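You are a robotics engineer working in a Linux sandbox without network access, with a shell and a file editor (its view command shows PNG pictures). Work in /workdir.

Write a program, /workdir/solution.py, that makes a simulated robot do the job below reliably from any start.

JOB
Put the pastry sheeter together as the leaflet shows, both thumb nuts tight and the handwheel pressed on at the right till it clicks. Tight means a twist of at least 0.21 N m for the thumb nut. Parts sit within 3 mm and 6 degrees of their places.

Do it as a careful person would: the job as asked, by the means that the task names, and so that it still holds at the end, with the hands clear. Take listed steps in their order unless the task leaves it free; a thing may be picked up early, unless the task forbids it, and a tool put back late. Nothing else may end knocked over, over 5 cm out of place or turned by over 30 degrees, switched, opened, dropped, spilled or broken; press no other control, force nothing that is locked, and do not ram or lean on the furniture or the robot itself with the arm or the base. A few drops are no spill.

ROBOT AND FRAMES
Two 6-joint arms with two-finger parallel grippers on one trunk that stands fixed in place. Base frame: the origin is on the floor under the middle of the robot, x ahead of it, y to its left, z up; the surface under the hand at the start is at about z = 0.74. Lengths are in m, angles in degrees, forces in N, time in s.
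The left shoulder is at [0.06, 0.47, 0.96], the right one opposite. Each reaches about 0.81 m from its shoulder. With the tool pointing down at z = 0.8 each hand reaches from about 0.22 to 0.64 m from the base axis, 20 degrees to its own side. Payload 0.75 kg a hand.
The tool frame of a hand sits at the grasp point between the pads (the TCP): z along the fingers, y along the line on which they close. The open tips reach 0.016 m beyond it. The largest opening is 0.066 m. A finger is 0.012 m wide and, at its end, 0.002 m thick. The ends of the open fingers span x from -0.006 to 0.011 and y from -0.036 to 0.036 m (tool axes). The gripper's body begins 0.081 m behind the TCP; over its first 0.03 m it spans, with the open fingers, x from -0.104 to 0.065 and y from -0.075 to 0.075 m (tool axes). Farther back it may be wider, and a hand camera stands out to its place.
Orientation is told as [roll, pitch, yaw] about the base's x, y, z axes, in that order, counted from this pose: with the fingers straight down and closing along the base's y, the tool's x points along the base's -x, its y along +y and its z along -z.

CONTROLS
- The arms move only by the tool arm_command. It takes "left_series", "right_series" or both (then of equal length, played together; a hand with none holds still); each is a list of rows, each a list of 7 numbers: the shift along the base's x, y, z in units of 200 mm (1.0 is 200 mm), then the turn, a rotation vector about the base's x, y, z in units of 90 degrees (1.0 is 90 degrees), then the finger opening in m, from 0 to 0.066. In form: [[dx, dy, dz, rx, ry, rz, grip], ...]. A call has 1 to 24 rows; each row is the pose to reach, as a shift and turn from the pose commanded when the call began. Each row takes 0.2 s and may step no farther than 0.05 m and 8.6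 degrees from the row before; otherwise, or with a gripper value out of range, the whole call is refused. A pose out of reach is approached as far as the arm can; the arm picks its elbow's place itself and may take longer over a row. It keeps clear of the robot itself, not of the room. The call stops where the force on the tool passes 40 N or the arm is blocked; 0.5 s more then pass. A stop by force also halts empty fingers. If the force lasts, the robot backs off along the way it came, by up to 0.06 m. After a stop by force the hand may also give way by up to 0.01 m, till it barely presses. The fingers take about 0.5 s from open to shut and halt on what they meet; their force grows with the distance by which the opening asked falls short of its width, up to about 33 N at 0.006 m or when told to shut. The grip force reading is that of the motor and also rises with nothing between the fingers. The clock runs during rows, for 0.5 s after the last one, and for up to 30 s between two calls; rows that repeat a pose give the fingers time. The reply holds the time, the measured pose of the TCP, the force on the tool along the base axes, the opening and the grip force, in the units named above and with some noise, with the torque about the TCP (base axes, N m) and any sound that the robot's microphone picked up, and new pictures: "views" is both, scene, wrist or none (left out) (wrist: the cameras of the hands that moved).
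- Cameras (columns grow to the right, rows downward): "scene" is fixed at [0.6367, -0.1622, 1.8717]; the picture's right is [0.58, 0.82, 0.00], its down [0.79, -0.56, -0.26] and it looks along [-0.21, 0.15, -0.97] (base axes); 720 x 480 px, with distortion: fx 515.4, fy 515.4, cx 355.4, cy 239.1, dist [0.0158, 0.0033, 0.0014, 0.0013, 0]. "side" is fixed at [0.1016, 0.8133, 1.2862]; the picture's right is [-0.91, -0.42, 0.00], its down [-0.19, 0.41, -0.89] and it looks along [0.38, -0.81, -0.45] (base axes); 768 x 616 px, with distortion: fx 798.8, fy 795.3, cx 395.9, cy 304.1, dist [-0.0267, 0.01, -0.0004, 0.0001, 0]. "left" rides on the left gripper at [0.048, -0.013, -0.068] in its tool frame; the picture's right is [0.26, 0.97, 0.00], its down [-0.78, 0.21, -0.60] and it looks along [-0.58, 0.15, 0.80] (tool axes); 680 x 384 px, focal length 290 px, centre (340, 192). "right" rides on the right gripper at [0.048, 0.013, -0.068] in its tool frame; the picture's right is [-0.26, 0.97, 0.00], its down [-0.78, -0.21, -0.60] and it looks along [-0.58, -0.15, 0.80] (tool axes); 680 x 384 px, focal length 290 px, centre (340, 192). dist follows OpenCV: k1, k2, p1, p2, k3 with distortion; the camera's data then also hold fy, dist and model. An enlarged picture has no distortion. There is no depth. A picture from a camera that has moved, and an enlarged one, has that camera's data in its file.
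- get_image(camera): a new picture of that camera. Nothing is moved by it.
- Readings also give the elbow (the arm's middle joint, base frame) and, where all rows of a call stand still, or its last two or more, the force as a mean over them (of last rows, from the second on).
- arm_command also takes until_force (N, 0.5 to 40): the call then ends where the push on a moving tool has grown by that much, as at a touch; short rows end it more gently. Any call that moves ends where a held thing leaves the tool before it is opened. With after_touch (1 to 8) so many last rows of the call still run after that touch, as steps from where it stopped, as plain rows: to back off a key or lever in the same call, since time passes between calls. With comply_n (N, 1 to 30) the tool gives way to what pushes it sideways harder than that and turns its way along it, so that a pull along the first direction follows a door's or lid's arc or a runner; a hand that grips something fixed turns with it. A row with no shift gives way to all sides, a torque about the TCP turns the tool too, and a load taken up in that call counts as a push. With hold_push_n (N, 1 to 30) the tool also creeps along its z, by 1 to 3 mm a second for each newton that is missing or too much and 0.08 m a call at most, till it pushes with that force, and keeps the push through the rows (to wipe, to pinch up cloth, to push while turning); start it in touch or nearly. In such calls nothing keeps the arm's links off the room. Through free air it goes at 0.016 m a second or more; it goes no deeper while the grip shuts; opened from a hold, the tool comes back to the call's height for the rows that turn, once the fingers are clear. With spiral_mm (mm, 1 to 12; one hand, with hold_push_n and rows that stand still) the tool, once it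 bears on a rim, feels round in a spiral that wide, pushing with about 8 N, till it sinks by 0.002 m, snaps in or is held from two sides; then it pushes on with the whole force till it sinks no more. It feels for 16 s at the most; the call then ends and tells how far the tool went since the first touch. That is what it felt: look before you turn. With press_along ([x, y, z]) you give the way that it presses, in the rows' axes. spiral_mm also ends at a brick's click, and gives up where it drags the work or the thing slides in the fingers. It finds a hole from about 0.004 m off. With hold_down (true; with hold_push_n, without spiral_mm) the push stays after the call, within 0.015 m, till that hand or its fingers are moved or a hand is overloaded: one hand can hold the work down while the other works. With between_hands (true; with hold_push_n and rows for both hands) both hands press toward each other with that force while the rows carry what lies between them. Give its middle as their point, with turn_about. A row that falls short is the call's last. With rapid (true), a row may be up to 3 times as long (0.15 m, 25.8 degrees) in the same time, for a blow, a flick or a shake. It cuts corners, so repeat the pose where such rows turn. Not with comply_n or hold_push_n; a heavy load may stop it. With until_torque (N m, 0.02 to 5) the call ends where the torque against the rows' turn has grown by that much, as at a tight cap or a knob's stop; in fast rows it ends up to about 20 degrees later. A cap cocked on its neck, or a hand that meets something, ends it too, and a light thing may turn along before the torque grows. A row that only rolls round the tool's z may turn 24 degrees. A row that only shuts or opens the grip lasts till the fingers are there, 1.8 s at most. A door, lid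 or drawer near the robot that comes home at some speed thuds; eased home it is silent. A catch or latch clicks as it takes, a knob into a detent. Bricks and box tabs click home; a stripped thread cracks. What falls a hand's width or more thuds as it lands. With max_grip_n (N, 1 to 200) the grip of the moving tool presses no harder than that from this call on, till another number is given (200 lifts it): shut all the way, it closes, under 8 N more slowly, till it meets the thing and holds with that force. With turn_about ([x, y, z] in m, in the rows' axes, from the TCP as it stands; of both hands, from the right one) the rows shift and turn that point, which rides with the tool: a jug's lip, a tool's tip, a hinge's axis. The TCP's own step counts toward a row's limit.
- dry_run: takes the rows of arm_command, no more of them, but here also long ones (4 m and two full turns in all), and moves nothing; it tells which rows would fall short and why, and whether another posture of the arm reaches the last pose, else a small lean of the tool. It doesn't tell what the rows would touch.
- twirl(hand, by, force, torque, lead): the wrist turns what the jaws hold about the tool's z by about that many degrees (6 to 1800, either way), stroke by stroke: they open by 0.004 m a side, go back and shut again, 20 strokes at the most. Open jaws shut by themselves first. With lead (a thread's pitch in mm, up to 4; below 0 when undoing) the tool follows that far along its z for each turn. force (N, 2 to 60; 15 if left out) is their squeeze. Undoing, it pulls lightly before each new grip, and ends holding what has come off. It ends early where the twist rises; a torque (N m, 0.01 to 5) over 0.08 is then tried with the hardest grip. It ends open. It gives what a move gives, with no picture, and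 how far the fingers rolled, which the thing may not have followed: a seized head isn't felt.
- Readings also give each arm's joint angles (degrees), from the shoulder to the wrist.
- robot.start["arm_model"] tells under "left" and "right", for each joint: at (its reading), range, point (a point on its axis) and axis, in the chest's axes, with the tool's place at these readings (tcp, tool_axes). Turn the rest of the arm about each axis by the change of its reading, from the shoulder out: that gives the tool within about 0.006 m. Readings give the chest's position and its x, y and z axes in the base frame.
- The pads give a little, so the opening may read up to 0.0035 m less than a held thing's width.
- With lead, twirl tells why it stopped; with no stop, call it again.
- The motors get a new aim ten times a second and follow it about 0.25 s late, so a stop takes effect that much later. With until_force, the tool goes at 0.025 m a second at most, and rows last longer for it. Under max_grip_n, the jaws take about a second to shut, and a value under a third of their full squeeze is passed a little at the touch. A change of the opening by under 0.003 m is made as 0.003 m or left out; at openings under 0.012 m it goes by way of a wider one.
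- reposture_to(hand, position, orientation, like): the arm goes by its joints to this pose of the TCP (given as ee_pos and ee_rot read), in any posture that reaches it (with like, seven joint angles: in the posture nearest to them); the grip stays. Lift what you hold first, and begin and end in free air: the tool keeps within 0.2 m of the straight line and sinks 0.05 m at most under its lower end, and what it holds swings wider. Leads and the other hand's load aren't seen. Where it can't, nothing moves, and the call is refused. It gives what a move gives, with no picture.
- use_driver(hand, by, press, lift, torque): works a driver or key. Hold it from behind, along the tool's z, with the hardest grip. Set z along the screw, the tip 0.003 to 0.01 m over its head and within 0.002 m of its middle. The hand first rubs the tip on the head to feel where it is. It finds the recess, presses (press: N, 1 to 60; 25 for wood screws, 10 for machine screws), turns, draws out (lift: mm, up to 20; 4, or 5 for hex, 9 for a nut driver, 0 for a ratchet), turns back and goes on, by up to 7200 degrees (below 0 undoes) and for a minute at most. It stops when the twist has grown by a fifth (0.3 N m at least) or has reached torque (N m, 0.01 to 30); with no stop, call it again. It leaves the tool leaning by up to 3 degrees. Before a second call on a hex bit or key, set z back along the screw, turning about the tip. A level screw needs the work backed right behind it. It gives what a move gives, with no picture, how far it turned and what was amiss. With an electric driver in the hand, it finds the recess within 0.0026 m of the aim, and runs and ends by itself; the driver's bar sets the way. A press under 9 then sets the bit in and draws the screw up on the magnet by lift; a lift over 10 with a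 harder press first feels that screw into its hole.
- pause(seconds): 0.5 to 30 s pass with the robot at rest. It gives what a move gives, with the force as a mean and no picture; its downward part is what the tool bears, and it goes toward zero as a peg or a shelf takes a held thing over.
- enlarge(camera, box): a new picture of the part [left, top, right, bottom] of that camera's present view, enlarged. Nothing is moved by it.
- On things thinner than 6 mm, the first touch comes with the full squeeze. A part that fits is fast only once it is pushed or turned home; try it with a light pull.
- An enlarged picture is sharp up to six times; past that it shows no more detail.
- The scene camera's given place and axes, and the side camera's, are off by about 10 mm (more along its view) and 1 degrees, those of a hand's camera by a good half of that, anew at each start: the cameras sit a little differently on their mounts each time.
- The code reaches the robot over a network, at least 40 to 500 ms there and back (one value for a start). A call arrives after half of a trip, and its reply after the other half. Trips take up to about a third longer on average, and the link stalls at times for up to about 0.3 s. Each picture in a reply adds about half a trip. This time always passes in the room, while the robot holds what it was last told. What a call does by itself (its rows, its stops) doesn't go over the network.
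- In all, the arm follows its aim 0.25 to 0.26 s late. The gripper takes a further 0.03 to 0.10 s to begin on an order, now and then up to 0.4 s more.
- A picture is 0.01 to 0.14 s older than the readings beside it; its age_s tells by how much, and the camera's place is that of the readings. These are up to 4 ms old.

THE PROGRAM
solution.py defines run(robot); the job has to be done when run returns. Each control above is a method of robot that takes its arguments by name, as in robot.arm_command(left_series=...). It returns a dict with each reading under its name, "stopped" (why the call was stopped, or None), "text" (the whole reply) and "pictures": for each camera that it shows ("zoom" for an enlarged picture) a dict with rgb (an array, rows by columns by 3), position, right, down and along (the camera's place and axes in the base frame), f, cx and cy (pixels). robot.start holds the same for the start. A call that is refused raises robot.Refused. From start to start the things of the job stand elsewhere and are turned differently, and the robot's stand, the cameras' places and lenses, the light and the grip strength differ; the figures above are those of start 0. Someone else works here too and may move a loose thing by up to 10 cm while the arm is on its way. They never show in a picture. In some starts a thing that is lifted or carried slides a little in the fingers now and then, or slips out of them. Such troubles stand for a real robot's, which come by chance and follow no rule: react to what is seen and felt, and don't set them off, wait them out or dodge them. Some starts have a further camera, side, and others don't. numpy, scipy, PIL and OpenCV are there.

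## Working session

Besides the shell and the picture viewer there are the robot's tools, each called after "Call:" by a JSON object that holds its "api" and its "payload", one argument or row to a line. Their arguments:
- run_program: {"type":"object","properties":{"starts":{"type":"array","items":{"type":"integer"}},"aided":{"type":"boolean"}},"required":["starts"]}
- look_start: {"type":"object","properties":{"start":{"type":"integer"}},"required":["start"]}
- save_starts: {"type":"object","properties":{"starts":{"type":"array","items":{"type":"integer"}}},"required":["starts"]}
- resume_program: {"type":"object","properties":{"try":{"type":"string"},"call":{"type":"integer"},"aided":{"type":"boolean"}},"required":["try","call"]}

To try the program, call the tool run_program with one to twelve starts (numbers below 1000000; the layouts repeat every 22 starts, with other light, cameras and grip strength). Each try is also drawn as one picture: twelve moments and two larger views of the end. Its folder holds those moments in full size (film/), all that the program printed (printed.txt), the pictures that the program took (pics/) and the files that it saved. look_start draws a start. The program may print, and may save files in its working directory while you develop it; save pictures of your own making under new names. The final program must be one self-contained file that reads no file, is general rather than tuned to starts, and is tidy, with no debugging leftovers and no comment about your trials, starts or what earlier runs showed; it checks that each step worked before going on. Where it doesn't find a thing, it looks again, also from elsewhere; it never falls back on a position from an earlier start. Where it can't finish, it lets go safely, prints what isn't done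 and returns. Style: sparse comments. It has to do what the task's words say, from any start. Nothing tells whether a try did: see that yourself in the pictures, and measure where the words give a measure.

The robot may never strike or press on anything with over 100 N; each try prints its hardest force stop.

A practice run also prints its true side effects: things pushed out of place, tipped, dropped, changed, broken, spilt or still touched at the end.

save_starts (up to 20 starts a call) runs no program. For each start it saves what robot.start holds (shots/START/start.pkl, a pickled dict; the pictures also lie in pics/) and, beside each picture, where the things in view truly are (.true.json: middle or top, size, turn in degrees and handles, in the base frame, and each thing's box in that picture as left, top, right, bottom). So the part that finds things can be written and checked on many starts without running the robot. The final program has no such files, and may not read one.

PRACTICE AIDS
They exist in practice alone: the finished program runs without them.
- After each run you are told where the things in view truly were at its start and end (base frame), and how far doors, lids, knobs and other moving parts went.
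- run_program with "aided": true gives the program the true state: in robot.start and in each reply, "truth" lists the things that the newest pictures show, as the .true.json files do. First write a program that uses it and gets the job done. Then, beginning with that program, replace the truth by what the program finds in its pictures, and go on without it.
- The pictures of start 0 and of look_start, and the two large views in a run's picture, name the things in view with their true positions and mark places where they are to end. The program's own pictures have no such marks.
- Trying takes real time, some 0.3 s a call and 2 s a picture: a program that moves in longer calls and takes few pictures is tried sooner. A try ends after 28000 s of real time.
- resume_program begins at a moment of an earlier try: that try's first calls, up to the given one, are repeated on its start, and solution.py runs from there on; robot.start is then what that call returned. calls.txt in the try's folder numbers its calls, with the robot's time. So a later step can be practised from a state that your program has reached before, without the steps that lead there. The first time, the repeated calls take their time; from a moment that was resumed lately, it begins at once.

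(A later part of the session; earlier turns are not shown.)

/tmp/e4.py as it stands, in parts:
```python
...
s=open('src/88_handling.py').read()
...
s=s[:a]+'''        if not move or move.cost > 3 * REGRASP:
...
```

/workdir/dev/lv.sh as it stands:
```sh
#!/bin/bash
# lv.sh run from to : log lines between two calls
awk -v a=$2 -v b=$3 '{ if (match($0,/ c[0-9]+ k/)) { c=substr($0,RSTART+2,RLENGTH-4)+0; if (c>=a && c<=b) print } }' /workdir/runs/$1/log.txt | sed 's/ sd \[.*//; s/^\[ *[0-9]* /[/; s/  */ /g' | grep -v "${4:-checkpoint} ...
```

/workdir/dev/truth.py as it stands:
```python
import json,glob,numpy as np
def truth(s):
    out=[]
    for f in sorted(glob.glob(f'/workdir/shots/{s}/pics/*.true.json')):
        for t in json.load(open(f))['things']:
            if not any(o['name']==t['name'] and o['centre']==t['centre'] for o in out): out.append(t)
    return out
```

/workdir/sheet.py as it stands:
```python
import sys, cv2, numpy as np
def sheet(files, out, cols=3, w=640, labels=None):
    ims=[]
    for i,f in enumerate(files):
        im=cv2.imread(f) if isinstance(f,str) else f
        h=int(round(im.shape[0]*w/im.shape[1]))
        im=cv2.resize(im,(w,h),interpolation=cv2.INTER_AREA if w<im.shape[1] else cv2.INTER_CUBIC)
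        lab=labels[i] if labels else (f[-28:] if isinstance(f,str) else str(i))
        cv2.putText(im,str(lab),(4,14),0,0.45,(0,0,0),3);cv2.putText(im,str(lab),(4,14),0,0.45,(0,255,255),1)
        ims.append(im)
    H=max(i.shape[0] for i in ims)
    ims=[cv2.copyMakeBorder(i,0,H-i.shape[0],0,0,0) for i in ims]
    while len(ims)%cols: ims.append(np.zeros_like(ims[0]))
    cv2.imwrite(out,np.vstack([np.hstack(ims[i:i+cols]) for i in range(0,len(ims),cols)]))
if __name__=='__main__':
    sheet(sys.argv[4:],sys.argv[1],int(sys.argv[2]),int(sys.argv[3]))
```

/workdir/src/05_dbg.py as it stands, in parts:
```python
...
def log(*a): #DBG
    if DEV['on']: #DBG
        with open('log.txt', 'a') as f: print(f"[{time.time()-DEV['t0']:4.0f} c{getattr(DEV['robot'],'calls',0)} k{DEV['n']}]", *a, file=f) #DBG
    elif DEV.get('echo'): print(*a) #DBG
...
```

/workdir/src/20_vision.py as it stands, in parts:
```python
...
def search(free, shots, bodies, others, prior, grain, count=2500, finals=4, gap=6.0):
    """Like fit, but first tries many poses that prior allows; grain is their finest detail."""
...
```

```bash
cd /workdir && dev/lv.sh 030_start52 458 480 'sight\|checkpoint\|above' 170; echo; dev/lv.sh 030_start52 566 690 'sight\|checkpoint\|above\|at grasp\|shut' 170
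```

```text
[c462 k152] inspect back dough table 0.79 n 715 [-0.53 0.2 -1.36 -0.14 -1.08 -0.85]
[c462 k153] == front dough table
[c462 k153] plan front dough table: right g156 w2 cost 2.6 via 0 [0.0, 0.3] tilt [10, 10] open 16 rel 1 
[c465 k153] recheck dough table 0.03 0.02 n 569 p=[ 119.2 -366. -0.8] r=[ -0.4 -0.3 158.9] by [-0.91 -7.65 -0.5 ]
[c465 k153] identify 0.17 rank 0.42 vs 0.06 p=[ 111. -406.1 1. ] r=[-0.1 0.3 65.9]
[c465 k154] TROUBLE the dough table is no longer where it was
[c465 k154] == front dough table
[c470 k154] overview 0.71
[c471 k156] examine scene [ 36. -332. 8.] [('dough table', 0.72)] p=[ 37.2 -328.7 -0.9] r=[ -0.3 -0.4 151.7]
[c471 k156] plan front dough table: right g156 w2 cost 2.6 via 0 [0.0, 0.3] tilt [10, 10] open 16 rel 1 
[c474 k156] recheck dough table 0.78 0.78 n 720 p=[ 37. -329.1 -1.4] r=[ -0.2 0.3 151.7] by [-0.2 -0.34 -0.46]
[c477 k157] at grasp [-0.56 0.73 -0.51 0.06 -0.02 -0.04]
[c478 k157] shut 2.4 of 2.5 force 30.2 [ 0.94 0.66 -0.32 0.01 -0.12 0.06]

[c567 k190] recheck thumb nut 0.76 0.76 n 301 p=[-160.1 -301.5 0.4] r=[-2.4 -0.3 6.8] by [-0.47 -1.24 0.24]
[c567 k190] identify 0.76 rank 1.79 vs 1.78 p=[-159.8 -302. 0.7] r=[ -2.2 -0.8 -10.4]
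[c574 k191] feel 0.76 n 469 scale 1 [ 0.64 0.09 0.32 0.3 -0.52 0.02]
[c574 k192] plan left thumb nut: right g102 w28 cost 1.1 via 0 [1.1] tilt [49] open 42 rel 0 
[c575 k192] ! arm_command stopped in row 12 (right hand): the held thing left the tool; the commanded pose is now the measured one ['heard: thud']
[c575 k192] TROUBLE the right arm was stopped: stopped in row 12 (right hand): the held thing left the tool; the commanded pose is now the measured one
[c575 k192] == left thumb nut
[c577 k192] adrift [ 2.91 -0.02 -1.77 -2.23 1.5 3.01]
[c580 k192] overview 0.70
[c581 k194] examine scene [ -74. -310. 8.] [('thumb nut', 0.7)] p=[ -74. -308.9 18.1] r=[ -6.4 -178.5 1.8]
[c581 k194] plan left thumb nut: right g39 w28 cost 11.3 via 1 [1.5, 1.0, 0.8, 0.5] tilt [39, 50] open 42 rel 0 p=[-192.8 115.5 14.8] r=[-23.5 87.8 23.5]
[c584 k194] recheck thumb nut 0.58 0.58 n 261 p=[ -75.1 -311.3 24.6] r=[ -6.3 -179.1 2.5] by [-1.05 -2.52 6.44]
[c584 k194] identify 0.65 rank 1.37 vs 1.27 p=[ -75.2 -310.9 -0.1] r=[-0.5 0. 3.5]
[c584 k195] plan left thumb nut: right g5 w28 cost 2.8 via 0 [0.7, 2.1] tilt [50, 50] open 42 rel 0 
[c588 k195] recheck thumb nut 0.58 0.00 n 282 p=[ -75.7 -311. -5.3] r=[1.8 0.1 0.4] by [-0.5 -0.38 -5.2 ]
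[c588 k195] identify 0.69 rank 1.60 vs 0.00 p=[ -75.6 -312.3 19.1] r=[ -0.1 -179.9 -3.2]
[c588 k196] plan left thumb nut: right g37 w28 cost 11.2 via 1 [0.4, 0.9, 0.3, 2.1] tilt [28, 60] open 42 rel 0 p=[ 25.5 -357.2 14.8] r=[ 46.7 80.9 -46.7]
[c592 k196] recheck thumb nut 0.51 0.51 n 252 p=[ -76.1 -310.5 19.6] r=[ -0. 179.9 4.4] by [-0.5 1.94 0.48]
[c592 k196] identify 0.59 rank 1.25 vs 1.12 p=[ -77.3 -310.1 0.9] r=[-0.1 -0. -0. ]
[c592 k197] plan left thumb nut: right g5 w28 cost 2.8 via 0 [0.7, 2.1] tilt [50, 50] open 42 rel 0 
[c596 k197] recheck thumb nut 0.57 0.00 n 293 p=[ -75.3 -311.2 -5.4] r=[ 1.4 0.1 -3.8] by [ 1.95 -1.31 -6.31]
[c596 k197] identify 0.67 rank 1.56 vs 0.00 p=[ -75.1 -312.2 19. ] r=[ -3.1 -179.4 -3.1]
[c596 k198] plan left thumb nut: right g39 w28 cost 11.3 via 1 [1.5, 1.0, 0.8, 0.5] tilt [38, 50] open 42 rel 0 p=[-192.8 115.5 14.8] r=[-23.5 87.8 23.5]
[c596 k198] TROUBLE the thumb nut keeps eluding the hand
[c596 k198] == left thumb nut
[c596 k198] plan left thumb nut: right g39 w28 cost 11.3 via 1 [1.5, 1.0, 0.8, 0.5] tilt [38, 50] open 42 rel 0 p=[-192.8 115.5 14.8] r=[-23.5 87.8 23.5]
[c601 k198] recheck thumb nut 0.59 0.59 n 264 p=[ -75.9 -308.4 26.4] r=[ -2.7 -177.5 -3.6] by [-1.05 3.88 7.45]
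[c601 k198] identify 0.58 rank 1.28 vs 1.30 p=[ -75.9 -309.2 18.8] r=[ 0.7 178. -2.7]
[c601 k199] plan left thumb nut: right g39 w28 cost 10.1 via 1 [0.3, 1.0, 0.8, 0.5] tilt [37, 50] open 42 rel 0 p=[-192.8 115.5 14.8] r=[-23.5 87.8 23.5]
[c604 k199] recheck thumb nut 0.60 0.60 n 218 p=[ -76.6 -310.5 21.3] r=[ 1.1 176.2 6.5] by [ 0.19 -1.79 -5.08]
[c604 k199] identify 0.68 rank 1.39 vs 1.28 p=[ -76.3 -309.9 -0.3] r=[-0.1 0.2 6.8]
[c604 k200] plan left thumb nut: right g5 w28 cost 2.8 via 0 [0.7, 2.1] tilt [50, 50] open 42 rel 0 
[c608 k200] recheck thumb nut 0.59 0.00 n 275 p=[ -75.6 -310.4 -5.5] r=[ 2.5 -0.4 4.1] by [ 0.62 -0.91 -5.16]
[c608 k200] identify 0.68 rank 1.54 vs 0.00 p=[ -75.5 -312.3 18.9] r=[ -4.1 -179.5 -3. ]
[c608 k201] plan left thumb nut: right g39 w28 cost 11.3 via 1 [1.5, 1.0, 0.8, 0.5] tilt [38, 50] open 42 rel 0 p=[-192.8 115.5 14.8] r=[-23.5 87.8 23.5]
[c612 k201] recheck thumb nut 0.58 0.58 n 265 p=[ -75.6 -308.8 24. ] r=[ -4.6 -179.8 -2.7] by [-0.08 3.45 5.03]
[c612 k201] identify 0.65 rank 1.38 vs 1.27 p=[ -75.5 -308.8 -0. ] r=[0.4 0.4 0.3]
[c612 k202] plan left thumb nut: right g5 w28 cost 2.8 via 0 [0.7, 2.1] tilt [50, 50] open 42 rel 0 
[c612 k202] TROUBLE the thumb nut keeps eluding the hand
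[c612 k202] == left thumb nut
[c612 k202] plan left thumb nut: right g5 w28 cost 2.8 via 0 [0.7, 2.1] tilt [49, 50] open 42 rel 0 
[c617 k202] recheck thumb nut 0.72 0.72 n 305 p=[-160.2 -427. 0.9] r=[-2.3 -0.6 -1.8] by [-0.57 -1.9 0.83]
[c617 k202] identify 0.71 rank 1.69 vs 1.70 p=[-160.2 -427. 0.9] r=[-2.2 -0.6 -6.3]
[c623 k203] feel 0.82 n 473 scale 1 [ 0.19 0.74 0.67 -1.32 -1.18 0.02]
[c623 k204] plan left thumb nut: right g102 w28 cost 1.3 via 0 [1.3] tilt [49] open 42 rel 0 
[c628 k205] adrift [-0.05 0.11 0.1 -1.02 0.22 1.35]
[c633 k206] feel 0.73 n 478 scale 0.4 [-0.07 -0.3 0.45 0.04 1. -0.64]
[c635 k207] peck [ 0.47 0.95 13.81 0.44 -0.63 0.18]
[c638 k207] peck [ 1.94 1.38 14.44 0.65 -0.56 0.11]
[c642 k208] feel 0.72 n 293 scale 0.4 [ 0.21 -0.28 -0.22 -0.1 2.34 -0.31]
[c643 k209] peck [ 1.3 1.75 13.38 0.35 -0.55 0. ]
[c644 k209] adrift [ 0.17 -0.55 0.95 -0.39 -0.96 0.36]
[c648 k209] peck [ 2.48 0.94 13.23 0.27 -0.47 -0.29]
[c651 k209] peck [ 1.73 0.86 12.19 0.35 -0.56 0.09]
[c655 k210] feel 0.77 n 280 scale 0.4 [-0.97 0.33 0.62 -0.2 1.55 0.38]
[c656 k211] peck [ 0.18 0.48 9.54 0.01 -0.08 -0.23]
[c657 k211] down 0 [ 0.38 0.96 7.17 0.72 -0.34 -0.28]
[c662 k212] inspect left thumb nut 0.75 n 532 [-2.14 -1.43 8.65 -0.91 1.77 0. ]
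[c662 k213] == left thumb nut
[c662 k213] stroke left 6.5 n 11 tilt 25 cam up False
```

```bash
cd /workdir && cat dev/show.py | head -30; cd dev; python3 show.py 3 420 030_start52:195:1 030_start52:196:1 030_start52:197:1; cd ..; dev/lv.sh 030_start52 735 830 'sight\|checkpoint\|above\|at grasp\|shut\|adrift' 150
```

```text
# show.py cols width run:n[:view[:crop]] ...
from core import *
ims=[];lab=[]
for a in sys.argv[3:]:
    r=a.split(':'); sh,b,o=kept(r[0],int(r[1])); v=sh.views[int(r[2]) if len(r)>2 and r[2] else -1]
    ims.append(draw(sh,v,b,o+b,crop=int(r[3]) if len(r)>3 else None,gap=7,up=1.5)); lab.append(a)
sheet(ims,'/workdir/v/a.png',int(sys.argv[1]),int(sys.argv[2]),lab)
[c739 k220] feel 0.59 n 551 scale 8 [ 0.66 0.79 1.21 -4.75 -0.56 1.18]
[c739 k221] plan right thumb nut: right g102 w28 cost 8.8 via 1 [0.5, 0.5, 0.7] tilt [40] open 42 rel 0 p=[ 30. -356. 14.8] r=[ 75.7 58.1 -58.1]
[c743 k221] feel 0.58 n 554 scale 8 [ 0.28 -0.08 -0.38 -2.97 -0.14 0.76]
[c745 k222] set down [ 1.75 1.63 2.46 0.07 -0.79 0.43]
[c748 k222] == right thumb nut
[c748 k222] plan right thumb nut: right g4 w28 cost 1.3 via 0 [0.5, 0.7] tilt [40, 50] open 42 rel 0 
[c752 k222] recheck thumb nut 0.56 0.56 n 199 p=[ 25.6 -359.9 15.2] r=[ 77.5 60.4 -64.6] by [-6.96 -5.54 0.2 ]
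[c752 k222] identify 0.55 rank 1.16 vs 1.18 p=[ 25.1 -360.4 15.2] r=[ 70.6 68.6 -71.8]
[c752 k223] plan right thumb nut: right g4 w28 cost 1.3 via 0 [0.5, 0.7] tilt [42, 50] open 42 rel 0 
[c755 k223] recheck thumb nut 0.54 0.54 n 186 p=[ 24.9 -360.9 15. ] r=[ 72.5 62.3 -66. ] by [-0.25 -1.01 0.17]
[c755 k223] identify 0.56 rank 1.16 vs 1.12 p=[ 25.9 -360.8 15.3] r=[ 72.8 66.8 -73.3]
[c762 k224] feel 0.56 n 327 scale 8 [ 0.79 0.52 0.09 -1.62 -1.34 -0.59]
[c762 k225] plan right thumb nut: right g102 w28 cost 1.7 via 0 [1.7] tilt [51] open 42 rel 0 
[c763 k225] ! arm_command stopped in row 17 (right hand): the held thing left the tool; the commanded pose is now the measured one []
[c763 k225] TROUBLE the right arm was stopped: stopped in row 17 (right hand): the held thing left the tool; the commanded pose is now the measured on
[c763 k225] == right thumb nut
[c769 k225] overview 0.70
[c770 k227] examine scene [ 32. -210. 8.] [('thumb nut', 0.75)] p=[ 32.7 -209.1 -0. ] r=[ 0.7 -1.1 1.7]
[c770 k227] plan right thumb nut: right g9 w28 cost 0.8 via 0 [0.4, 0.4] tilt [31, 30] open 42 rel 0 
[c774 k227] recheck thumb nut 0.50 0.00 n 192 p=[ 29.6 -209.8 -4.5] r=[ 0.1 -1. 3.3] by [-3.06 -0.6 -4.51]
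[c774 k227] identify 0.63 rank 1.40 vs 0.00 p=[ 28.4 -209.1 20.7] r=[ -7.1 178.5 -1.9]
[c774 k228] plan right thumb nut: right g39 w28 cost 10.0 via 1 [0.5, 0.7, 0.4, 0.9] tilt [39, 50] open 42 rel 0 p=[ 30. -374. 14.8] r=[-69.3 69.3 69.
[c777 k228] recheck thumb nut 0.60 0.60 n 282 p=[ 30.5 -211.9 22.6] r=[ -7.4 177.8 -1.7] by [ 2.18 -2.79 1.96]
[c777 k228] identify 0.62 rank 1.33 vs 1.34 p=[ 31. -211.8 -0.1] r=[-0.4 -0.1 1.9]
[c784 k229] feel 0.48 n 493 scale 8 [-0.91 -0.19 1.78 -2.65 0.6 -2.17]
[c784 k230] plan right thumb nut: right g102 w28 cost 9.1 via 1 [0.7, 0.4, 0.9] tilt [51] open 42 rel 0 p=[ 30. -374. 14.8] r=[-69.3 69.3 69.3]
[c788 k230] feel 0.52 n 501 scale 8 [ 1.72 0.97 -2.54 0.76 -1.32 1.41]
[c790 k231] set down [ 2.04 0.02 0.64 0.05 -0.54 0.13]
[c793 k231] == right thumb nut
[c793 k231] plan right thumb nut: right g2 w28 cost 1.4 via 0 [0.4, 0.9] tilt [30, 60] open 42 rel 0 
[c797 k231] recheck thumb nut 0.69 0.69 n 204 p=[ 32.9 -367.9 15.3] r=[-68.8 72.6 66.2] by [1.18 6.01 0.1 ]
[c797 k231] identify 0.68 rank 1.43 vs 1.45 p=[ 32.9 -367.9 15.3] r=[-68.9 72.5 66.3]
[c803 k232] feel 0.59 n 335 scale 8 [-0.19 0.29 -0.2 0.08 0.66 -0.95]
[c803 k233] plan right thumb nut: right g102 w28 cost 1.9 via 0 [1.9] tilt [59] open 42 rel 0 
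[c812 k235] feel 0.60 n 332 scale 8 [-0.25 -0.01 0.83 -2.48 0.74 1.04]
[c814 k236] peck [-0. -0.36 8.84 0.03 -0.03 0.11]
[c815 k236] down 0 [ 0.17 -0.05 8.68 0.62 -0.01 0.09]
[c820 k237] inspect right thumb nut 0.59 n 355 [-0.1 -1.02 7.95 -2.38 1.07 0. ]
[c820 k238] == right thumb nut
[c820 k238] stroke right 6.0 n 11 tilt 30 cam up False
```

View /workdir/v/a.png

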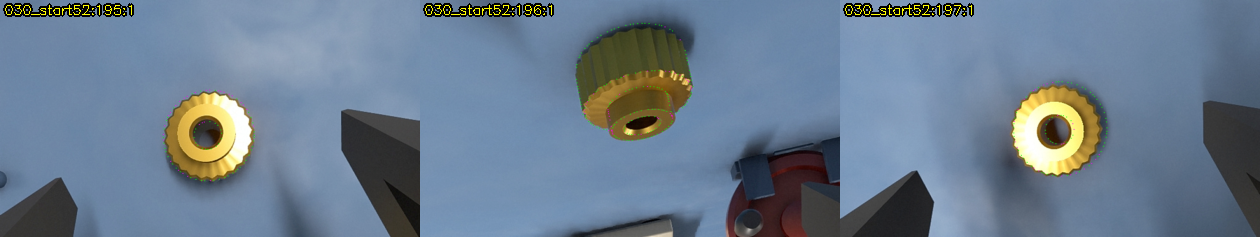

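```bash
cd /workdir && dev/lv.sh 030_start42 248 268 'sight\|checkpoint\|above\|at grasp\|shut\|adrift' 150; echo; dev/lv.sh 030_start42 525 690 'sight\|checkpoint\|at grasp\|shut\|adrift' 130 | head -90
```

```text
[c249 k78] feel 0.00 n 0 scale 8 [-0. -0. -0. -0. 0. 0.]
[c252 k79] set down [ 2.69 -0.99 0.03 -0.34 -0.6 0.25]
[c255 k79] == steel roller
[c255 k79] plan steel roller: right g72 w38 cost 4.1 via 0 [1.6, 1.0] tilt [15, 30] open 50 rel 1 
[c260 k79] recheck steel roller 0.43 0.42 n 181 p=[-149.7 120.6 16.3] r=[-0.8 -0.3 25.1] by [ 0.95 4.29 -2.53]
[c260 k79] identify 0.20 rank 0.43 vs 0.91 p=[-146.5 138.2 18.9] r=[-0.1 -0.1 24.9]
[c260 k80] TROUBLE the steel roller is no longer where it was
[c260 k80] == steel roller
[c265 k80] overview 0.66
[c266 k81] confirm steel roller 0.08 0.00 n 360 p=[ 7.3 288.1 22.4] r=[-0.6 -0. 1.3]
[c267 k83] examine scene [-162. 154. 8.] [('steel roller', 0.53)] p=[-143.8 117.2 18.7] r=[-0.8 -0.2 30.1]
[c267 k83] plan steel roller: right g23 w37 cost 4.8 via 0 [3.0, 1.2] tilt [15, 30] open 50 rel 1 

[c526 k160] feel 0.74 n 994 scale 0.4 [ 0.08 -0.11 -0.31 0.21 0.12 0.02]
[c527 k162] down 0 [-0.51 0.97 1.85 0.29 -0.01 0.35]
[c532 k163] inspect front dough table 0.84 n 858 [ 0.03 0.76 0.07 -0.05 -0.03 0.33]
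[c532 k164] == finger guard
[c532 k164] plan finger guard: right g29 w3 cost 1.9 via 0 [0.0, 1.1] tilt [2, 0] open 16 rel 1 
[c534 k164] recheck finger guard 0.75 0.75 n 177 p=[-169.9 0.6 22.1] r=[-0.3 0.3 -0.1] by [-0.11 0.92 -0.25]
[c539 k165] feel 0.85 n 94 scale 1 [-0.04 -0.09 -1. 0.04 -0.23 -0.04]
[c539 k166] plan finger guard: right g30 w3 cost 1.1 via 0 [1.1] tilt [0] open 16 rel 1 
[c542 k167] feel 0.74 n 96 scale 0.4 [ 0.18 1.74 0.49 -0.82 0.09 -1.42]
[c543 k169] above [-2.23 -0.25 43.5 0.03 -0.06 0.24]
[c544 k169] peck [ 0.63 2.12 27.4 0.61 -0.19 -0.03]
[c546 k169] feel 0.68 n 80 scale 0.4 [-0.31 0.64 -1.17 -2.13 -1.37 0.26]
[c548 k171] above [-2.01 0.32 41.88 0.27 0.03 -0.19]
[c549 k171] peck [-0.89 2.47 27.29 0.46 0. -0.02]
[c551 k171] feel 0.65 n 99 scale 0.4 [-0.27 0.03 -1.21 -1.32 -1.28 0.39]
[c553 k173] above [-1.61 0.11 41.5 0.07 -0.08 0.05]
[c555 k174] feel 0.68 n 104 scale 0.4 [-0.14 -0.04 -1.21 -0.37 -1.81 0.03]
[c556 k176] peck [ 0.97 3.24 36.32 0.91 -0.78 0.36]
[c558 k176] feel 0.70 n 91 scale 0.4 [ 0.75 0.08 1.91 -0.52 2.37 -0.04]
[c560 k178] above [-1.77 0.37 40.76 -0.02 0.07 0.1 ]
[c561 k178] peck [ 0.71 2.72 36.3 0.99 -0.85 0.3 ]
[c563 k178] feel 0.81 n 100 scale 0.4 [-0.41 -1.02 0.91 3.66 0.78 -0.39]
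[c565 k180] above [-2.46 0.05 40.26 0.09 -0.05 0.08]
[c566 k180] peck [ 0.52 1.95 27.43 0.48 -0.07 -0.04]
[c568 k180] feel 0.77 n 60 scale 0.4 [-0.27 -0.22 -0.59 0.5 -0.92 0.18]
[c570 k182] above [-2.21 0.24 40.16 0.21 0.03 0.09]
[c572 k183] feel 0.65 n 74 scale 8 [-0.38 0.42 -0.84 -0.63 -1.15 -0.29]
[c573 k185] peck [ 0.19 1.54 26.94 0.38 -0.16 0.04]
[c575 k185] feel 0.65 n 77 scale 0.4 [-0.45 0.32 -1.47 -2.14 -1.74 0.28]
[c577 k187] TROUBLE the finger guard does not enter
[c577 k187] == finger guard
[c579 k187] feel 0.68 n 77 scale 0.4 [ 0.21 0.24 -0.59 -0.97 -1.04 0.05]
[c579 k189] plan finger guard: right g30 w3 cost 4.6 via 0 [4.6] tilt [8] open 16 rel 1 
[c587 k191] feel 0.70 n 79 scale 0.4 [ 0.18 0.42 1.02 -0.5 1.24 -0.26]
[c588 k193] above [-2.3 0.83 42.27 0.02 0.02 -0.02]
[c589 k193] above [-2.06 0.35 40.38 0.02 0.01 -0.04]
[c590 k193] peck [ 0.84 1.29 35.01 0.5 -0.91 -0.06]
[c592 k193] feel 0.67 n 99 scale 0.4 [ 0.2 -0.38 0.31 -0.87 0.26 0.55]
[c594 k195] above [-1.4 0.33 41.84 -0.06 0.03 -0.13]
[c595 k195] peck [ 0.95 1.96 33.9 0.55 -0.79 0.21]
[c597 k195] feel 0.68 n 107 scale 0.4 [ 0.97 0.48 2.23 -1.06 2.84 -0.17]
[c599 k197] above [-2.76 0.11 41.38 0.25 -0.09 -0.02]
[c601 k198] feel 0.74 n 78 scale 0.4 [-0.9 -1.8 -0.72 5.4 -1.43 -0.07]
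[c602 k200] TROUBLE the finger guard has shifted in the fingers
[c602 k200] == finger guard
[c605 k200] feel 0.72 n 75 scale 0.4 [-0.35 0.35 -0.77 -0.44 -1.1 -0.24]
[c605 k202] plan finger guard: right g30 w3 cost 8.6 via 0 [8.6] tilt [5] open 16 rel 1 
[c615 k204] feel 0.75 n 65 scale 0.4 [-0.17 -1.34 -0.48 1.9 0.1 0.8 ]
[c616 k206] above [-2.04 -0.3 41.98 0.06 -0.17 0.15]
[c617 k206] peck [ 0.93 1.26 29.77 0.36 -0.27 0.02]
[c620 k206] feel 0.79 n 69 scale 0.4 [-0.03 -0.31 0.02 0.23 -0.11 0.11]
[c622 k208] above [-2.34 0.11 40.95 0.14 -0.22 -0. ]
[c623 k208] above [-2.31 -0.03 40.08 -0.16 0.27 0.07]
[c624 k208] peck [ 0.44 1.48 29.19 0.45 -0.12 -0.2 ]
[c627 k208] feel 0.69 n 87 scale 0.4 [ 0.17 -0.02 0.77 0.15 1.08 0.08]
[c629 k210] above [-2.33 0.19 41.9 0.01 0.11 -0.04]
[c631 k211] feel 0.64 n 149 scale 0.4 [-1.03 0.12 -1.71 -0.52 -2.17 -0.19]
[c632 k213] peck [ 1.05 2.83 32.58 0.91 -0.24 -0.14]
[c635 k213] feel 0.70 n 89 scale 0.4 [ 1.11 -0.21 1.34 0.46 2.27 0.42]
[c637 k215] above [-2.08 0.84 40.34 -0.04 -0.01 0.15]
[c638 k215] above [-2.46 -1.47 40.32 -0.45 0.38 -0.1 ]
[c639 k215] above [-2.9 -0.57 40.02 -0.35 0.28 0.08]
[c640 k215] peck [ 1.99 2.61 34.07 0.99 -0.79 0.07]
[c643 k215] feel 0.77 n 79 scale 0.4 [-0.19 0.02 -1.17 0.27 -1.16 -0.17]
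[c645 k217] above [-2.12 0.38 39.82 -0.01 0.18 -0.19]
[c646 k217] peck [ 2.1 2.51 34.2 1.02 -0.8 -0.1 ]
[c649 k217] feel 0.77 n 70 scale 0.4 [ 0.3 0.03 0.21 -0.15 0.02 0.02]
[c651 k219] above [-2.08 0.35 41.12 0.02 0.03 0.1 ]
[c653 k220] feel 0.73 n 59 scale 0.4 [-0.38 0.27 -1.49 -0.48 -1.31 -0.19]
[c654 k222] peck [ 0.9 1.87 30.54 0.57 -0.15 0.05]
[c656 k222] feel 0.67 n 51 scale 0.4 [-0.23 -0.24 -0.37 0.39 -0.35 0.2 ]
[c658 k224] TROUBLE the finger guard does not enter
[c658 k224] == finger guard
[c661 k224] feel 0.81 n 72 scale 0.4 [ 0.25 0.19 0.4 -0.44 0.47 -0.17]
[c661 k226] plan finger guard: right g30 w3 cost 12.1 via 0 [12.1] tilt [5] open 16 rel 1 
[c666 k227] feel 0.70 n 43 scale 0.4 [-0.51 0.29 0.16 -0.09 0.2 -0.19]
[c667 k229] above [-1.91 0.12 41.55 0.03 -0.26 -0.09]
[c668 k229] above [-2.31 0.2 40.68 -0.06 0.23 -0.03]
[c669 k229] peck [ 0.12 0.19 22.54 0.02 -0.1 -0.07]
[c671 k229] feel 0.75 n 35 scale 0.4 [ 0. 0.33 0. -0.21 -0.03 -0.27]
[c672 k231] down 0 [ 0.03 0.47 2.16 -0.09 -0.11 0.02]
[c676 k232] inspect finger guard 0.83 n 139 [ 0.13 -0.46 -0.89 0.32 -0.07 -0.05]
[c680 k234] inspect finger guard 0.90 n 426 [ 0.18 -0.99 0.04 0.03 -0.45 -0.03]
[c680 k235] == bridge plate
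[c680 k235] plan bridge plate: left g6 w14 cost 7.8 via 1 [0.0, 0.0, 0.5, 0.2] tilt [15, 15] open 27 rel 0 p=[-155. 180. 0.] r=[0.
[c685 k235] recheck bridge plate 0.95 0.95 n 357 p=[-74.3 290. 7. ] r=[-0.3 0. -0.1] by [ 0.19 0.81 -1.2 ]
```

```bash
cd /workdir/dev; python3 show.py 2 640 030_start42:168:0 030_start42:169 030_start42:170:0 030_start42:171 030_start42:177:0 030_start42:178
```

```text
(no output)
```

View /workdir/v/a.png

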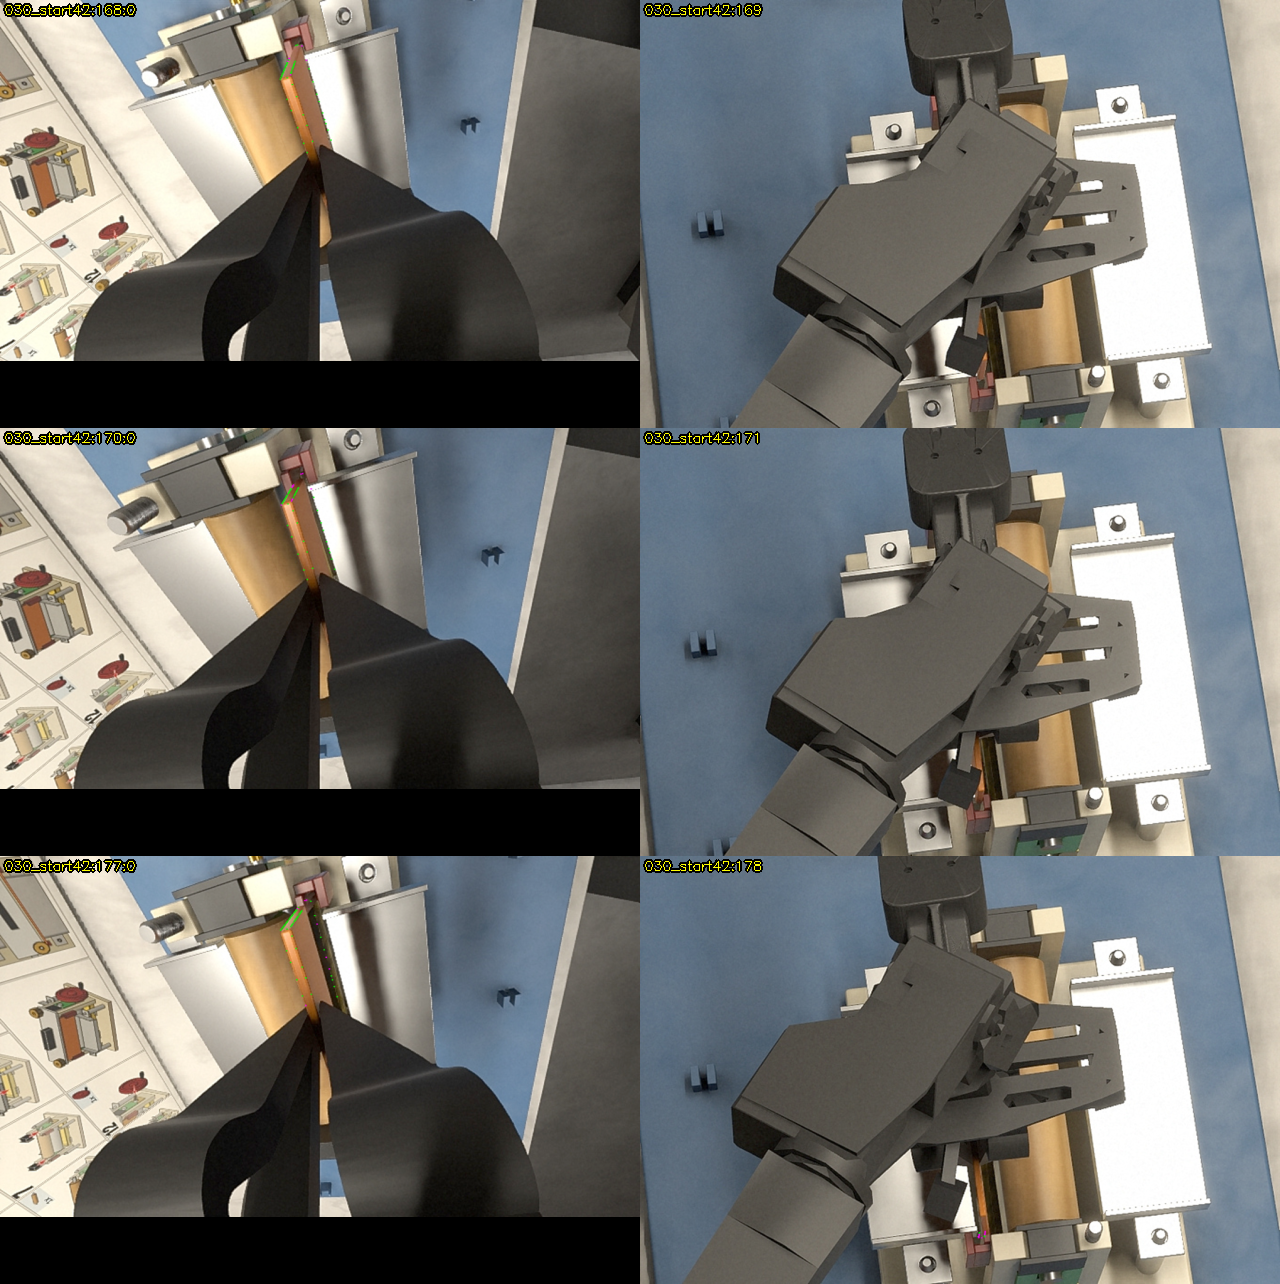

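```bash
cd /workdir && cat > dev/pecks.py <<'EOF'
import sys,glob,re,collections
out=collections.defaultdict(list)
for f in sorted(sum((glob.glob(f'/workdir/runs/{p}*/log.txt') for p in sys.argv[1:]),[])):
    cur=None; n=collections.Counter()
    for l in open(f):
        m=re.search(r'== (.*)',l)
        if m: cur=m.group(1)
        if ' peck ' in l: n[cur]+=1
    for k,v in n.items(): out[re.sub('left |right ','',k)].append(v)
for k,v in out.items(): print(f'{k:18}',*v)
EOF
python3 dev/pecks.py 02 030; cat > dev/drift.py <<'EOF'
# lateral error of successful vs failed pecks
import sys,glob,re,collections,numpy as np
np.set_printoptions(suppress=True,precision=1,linewidth=170)
ok=collections.defaultdict(list); bad=collections.defaultdict(list)
for f in sorted(sum((glob.glob(f'/workdir/runs/{p}*/log.txt') for p in sys.argv[2:]),[])):
    cur=None; L=[l for l in open(f) if re.search('== | peck | above | down |TROUBLE',l)]
    for a,l,b in zip(L,L[1:],L[2:]):
        m=re.search(r'== (.*)',l)
        if m: cur=re.sub('left |right ','',m.group(1))
        if ' peck ' in l and 'above' in a and cur and sys.argv[1] in cur:
            v=lambda s:np.array(s.split('[')[-1].split(']')[0].split(),float)
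            print(f.split('/')[-2],'OK ' if 'down' in b else 'bad',v(a)[:3],v(l))
EOF
python3 dev/drift.py guard 02
```

```text
finger guard       1 1 1 1 15 1
bridge plate       1 2 4 2 1 2 1 1
thumb nut          2 1 1 1 1 1 6 1 1 7 6 1
lower bearing      1 1 1 1 1 1 1 1 1 1 1 1 1 1 1 1 1 1 1 1
steel roller       1 1 1 1 1 1 1 1
handwheel          1 1 1 1 1
flour pan          3 2 2 2 2 4 2 5 2 5
gap block          1 1 1 1 1 1 1 1 1 1 2 1
wooden roller      1 3 1 1 1 1
top block          1 1 1 1 1 1 1 1 1 1
back dough table   1 1 20 1 2
front dough table  1 2 2 1
022_start0 OK  [-2.6 -0.6 40.4] [ 0.3 -1.  21.6  0.   0.1 -0.1]
028_start26 OK  [-1.3 -1.2 38.7] [ 0.4  0.8 23.5  0.1  0.2 -0.1]
028_start28 OK  [-1.8 -0.9 40.4] [ 0.5 -0.4 20.1  0.  -0.1  0.1]
```

```bash
cd /workdir && cat > dev/firstfeel.py <<'EOF'
import sys,glob,re,collections,numpy as np
np.set_printoptions(suppress=True,precision=2,linewidth=170)
first=collections.defaultdict(list); later=collections.defaultdict(list); per=collections.defaultdict(list)
for f in sorted(sum((glob.glob(f'/workdir/runs/{p}*/log.txt') for p in sys.argv[1:]),[])):
    shut=None; key=None
    for l in open(f):
        m=re.search(r' plan (.*): (left|right) g\d+ w(\d+)',l)
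        if m: key=re.sub('left |right |back |front | aside','',m.group(1))+m.group(3); side=m.group(2)
        v=lambda s:np.array(s.split('[')[2].split(']')[0].split(),float)
        if ' shut ' in l: shut=v(l)
        if ' feel ' in l and key:
            if shut is not None: first[key].append(v(l)); per[f.split('/')[-2],side].append((key[:3],v(l)[5]))
            else: later[key].append(v(l))
            shut=None
for k in first: print(f'{k:16}',len(first[k]),np.mean(first[k],0),np.std(first[k],0),'later',len(later[k]),np.median(np.abs(later[k]),0)*1.5 if later[k] else '')
for k,v in per.items():
    if len(v)>5: print(k,' '.join(f'{a}{b:.1f}' for a,b in v if a!='thu'))
EOF
python3 dev/firstfeel.py 028 030
```

```text
flour pan45      11 [-0.08 -0.03  0.31  0.07  0.22  0.02] [2.04 0.28 0.26 0.47 0.32 0.1 ] later 41 [0.24 0.14 0.17 0.41 0.18 0.08]
flour pan3       10 [-0.04 -0.09  0.23  0.11 -0.21 -0.21] [0.51 0.56 1.35 1.35 0.9  0.37] later 37 [0.27 0.15 0.33 0.43 0.29 0.18]
lower bearing21  21 [-0.13 -0.07 -0.26  0.1  -0.03 -0.02] [0.46 0.35 0.34 0.39 0.31 0.49] later 21 [0.12 0.04 0.2  0.12 0.15 0.12]
steel roller37   8 [-2.99 -0.15  1.38 -0.14 -0.03 -0.4 ] [5.12 0.32 1.98 0.23 0.76 0.82] later 32 [0.37 0.11 0.27 0.05 0.23 0.14]
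lower bearing34  5 [-0.1   0.49 -0.36 -0.03 -0.16  0.47] [0.22 0.23 0.18 0.2  0.2  0.44] later 5 [0.14 0.04 0.2  0.11 0.22 0.06]
gap block34      1 [ 0.05  0.38 -0.18  0.25 -0.11 -1.06] [0. 0. 0. 0. 0. 0.] later 1 [0.01 0.01 0.03 0.01 0.04 0.09]
gap block21      15 [ 0.04 -0.17 -0.11  0.01  0.06 -0.09] [0.65 0.33 0.42 0.48 0.27 0.4 ] later 15 [0.12 0.06 0.12 0.11 0.09 0.12]
wooden roller37  6 [-0.11  0.03  0.52 -0.5   0.15 -0.53] [0.66 0.25 0.79 0.56 1.01 1.04] later 21 [0.11 0.09 0.09 0.04 0.22 0.15]
top block21      11 [ 0.05 -0.17 -0.28  0.23  0.04 -0.02] [0.56 0.22 0.65 0.37 0.58 0.32] later 11 [0.14 0.09 0.18 0.11 0.3  0.09]
dough table2     8 [-0.17 -0.1  -1.14 -0.02 -0.56 -0.54] [1.29 0.41 1.45 0.45 3.42 0.5 ] later 23 [0.33 0.2  0.54 0.52 0.39 0.15]
finger guard3    4 [ 0.87 -0.01  0.68 -0.    1.39 -0.14] [0.56 0.18 2.91 0.19 1.73 0.13] later 33 [0.41 0.41 1.08 0.72 1.56 0.29]
bridge plate14   5 [-0.32 -0.21 -0.04 -0.09 -0.18  0.02] [0.71 0.07 0.59 0.15 0.23 0.27] later 12 [0.22 0.09 0.26 0.12 0.26 0.26]
thumb nut28      11 [ 0.5   0.26  0.1  -0.76  0.78 -0.51] [1.04 0.32 0.95 1.69 2.54 1.53] later 19 [0.42 0.49 0.48 1.05 2.11 1.14]
handwheel14      3 [-0.31 -0.17 -0.64  0.11 -1.68 -0.21] [0.4  0.15 0.06 0.35 1.95 0.22] later 3 [0.03 0.03 0.08 0.11 0.03 0.09]
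dough table24    2 [-4.71  1.88 -3.28 -0.43 -3.65 -0.58] [5.4  1.96 4.48 1.15 3.68 1.27] later 34 [0.92 1.18 0.96 0.55 0.22 0.97]
steel roller38   2 [-0.69 -0.04  0.06 -0.03  0.17 -0.14] [0.69 0.04 0.06 0.03 0.17 0.14] later 4 [0.79 0.08 0.61 0.38 0.26 0.25]
wooden roller38  1 [-0.94  0.06  3.   -0.02 -0.82  0.22] [0. 0. 0. 0. 0. 0.] later 1 [0.11 0.06 0.12 0.04 0.06 0.03]
('028_start26', 'right') flo0.2 low-0.1 low0.8 ste-0.2 gap0.1 gap0.3 top0.2 top0.4 dou0.1 dou0.3 fin0.0 bri0.2
('028_start28', 'right') flo-0.3 low-0.2 gap0.6 top-0.0 dou-0.4 dou-0.5 fin-0.2 han-0.1
('028_start28', 'left') low1.0 low0.8 low-0.3 ste-0.8 gap-0.2 woo-0.3 top-0.8 bri0.2
('028_start38', 'left') flo-0.0 low1.0 low0.2 low-0.5 ste-0.2 gap0.0 gap0.0 woo-0.1 top0.3 top-0.1
('030_start42', 'right') flo0.0 low-0.0 low-0.4 gap-0.6 ste0.6 gap0.1 gap-0.4 woo-2.5 top-0.4 top-0.1 dou-1.3 dou-0.9 fin-0.0 bri-0.4 han-0.5
('030_start42', 'left') low0.1 low1.2 ste0.0 woo0.2 top-0.1 bri-0.2
('030_start52', 'right') flo-0.2 flo-0.2 low-0.5 gap-0.4 top0.0 dou-0.9 dou-0.7 han-0.0
('030_start52', 'left') low0.1 low-0.3 ste-0.3 gap0.0 gap0.1 woo-1.1 top0.3 fin-0.3 bri0.3
```

```bash
cd /workdir && grep -n "def kept" -A22 dev/core.py && sed -n 1,93p src/00_math.py | grep -n "def \|\"\"\"" 
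```

```text
39:def kept(run,n):
40-    d=pickle.load(open(sorted(glob.glob(f'/workdir/runs/{run}*/keep/{n:03d}.pkl'),key=len)[0],'rb'))
41-    vs=[View(dict(rgb=cv2.imdecode(j,1)[...,::-1].copy(),f=f,cx=c[0]+.5,cy=c[1]+.5)) for j,f,c in d['views']]
42-    return Shot(d['T'],vs,[unpack(e) for e in d['riders']]),[unpack(e) for e in d['bodies']],[unpack(e) for e in d['others']]
1:"""Assembles the pastry sheeter.
6:"""
22:def unit(v):
27:def turn(vector):
31:def turn_vector(R):
35:def pose(p=(0, 0, 0), R=None):
43:def inv(T):
47:def apply(T, points):
51:def moved(T, step, about=None):
52:    """T shifted by step[:3] and turned by step[3:], both in the outer frame's axes."""
58:def offset(T, origin):
59:    """The step that takes origin to T."""
63:def across(axis):
68:def swing(a, b):
69:    """The shortest turn that takes direction a to direction b."""
75:def stiffness(shift, angle, axes=None):
76:    """Information matrix of a pose known to these spreads along the given axes."""
82:def lever(T, point):
83:    """Maps a step of the pose T to the same step taken about point."""
89:def hinged(T, point, information):
90:    """The information about the pose T, given that about its steps taken about point."""
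```

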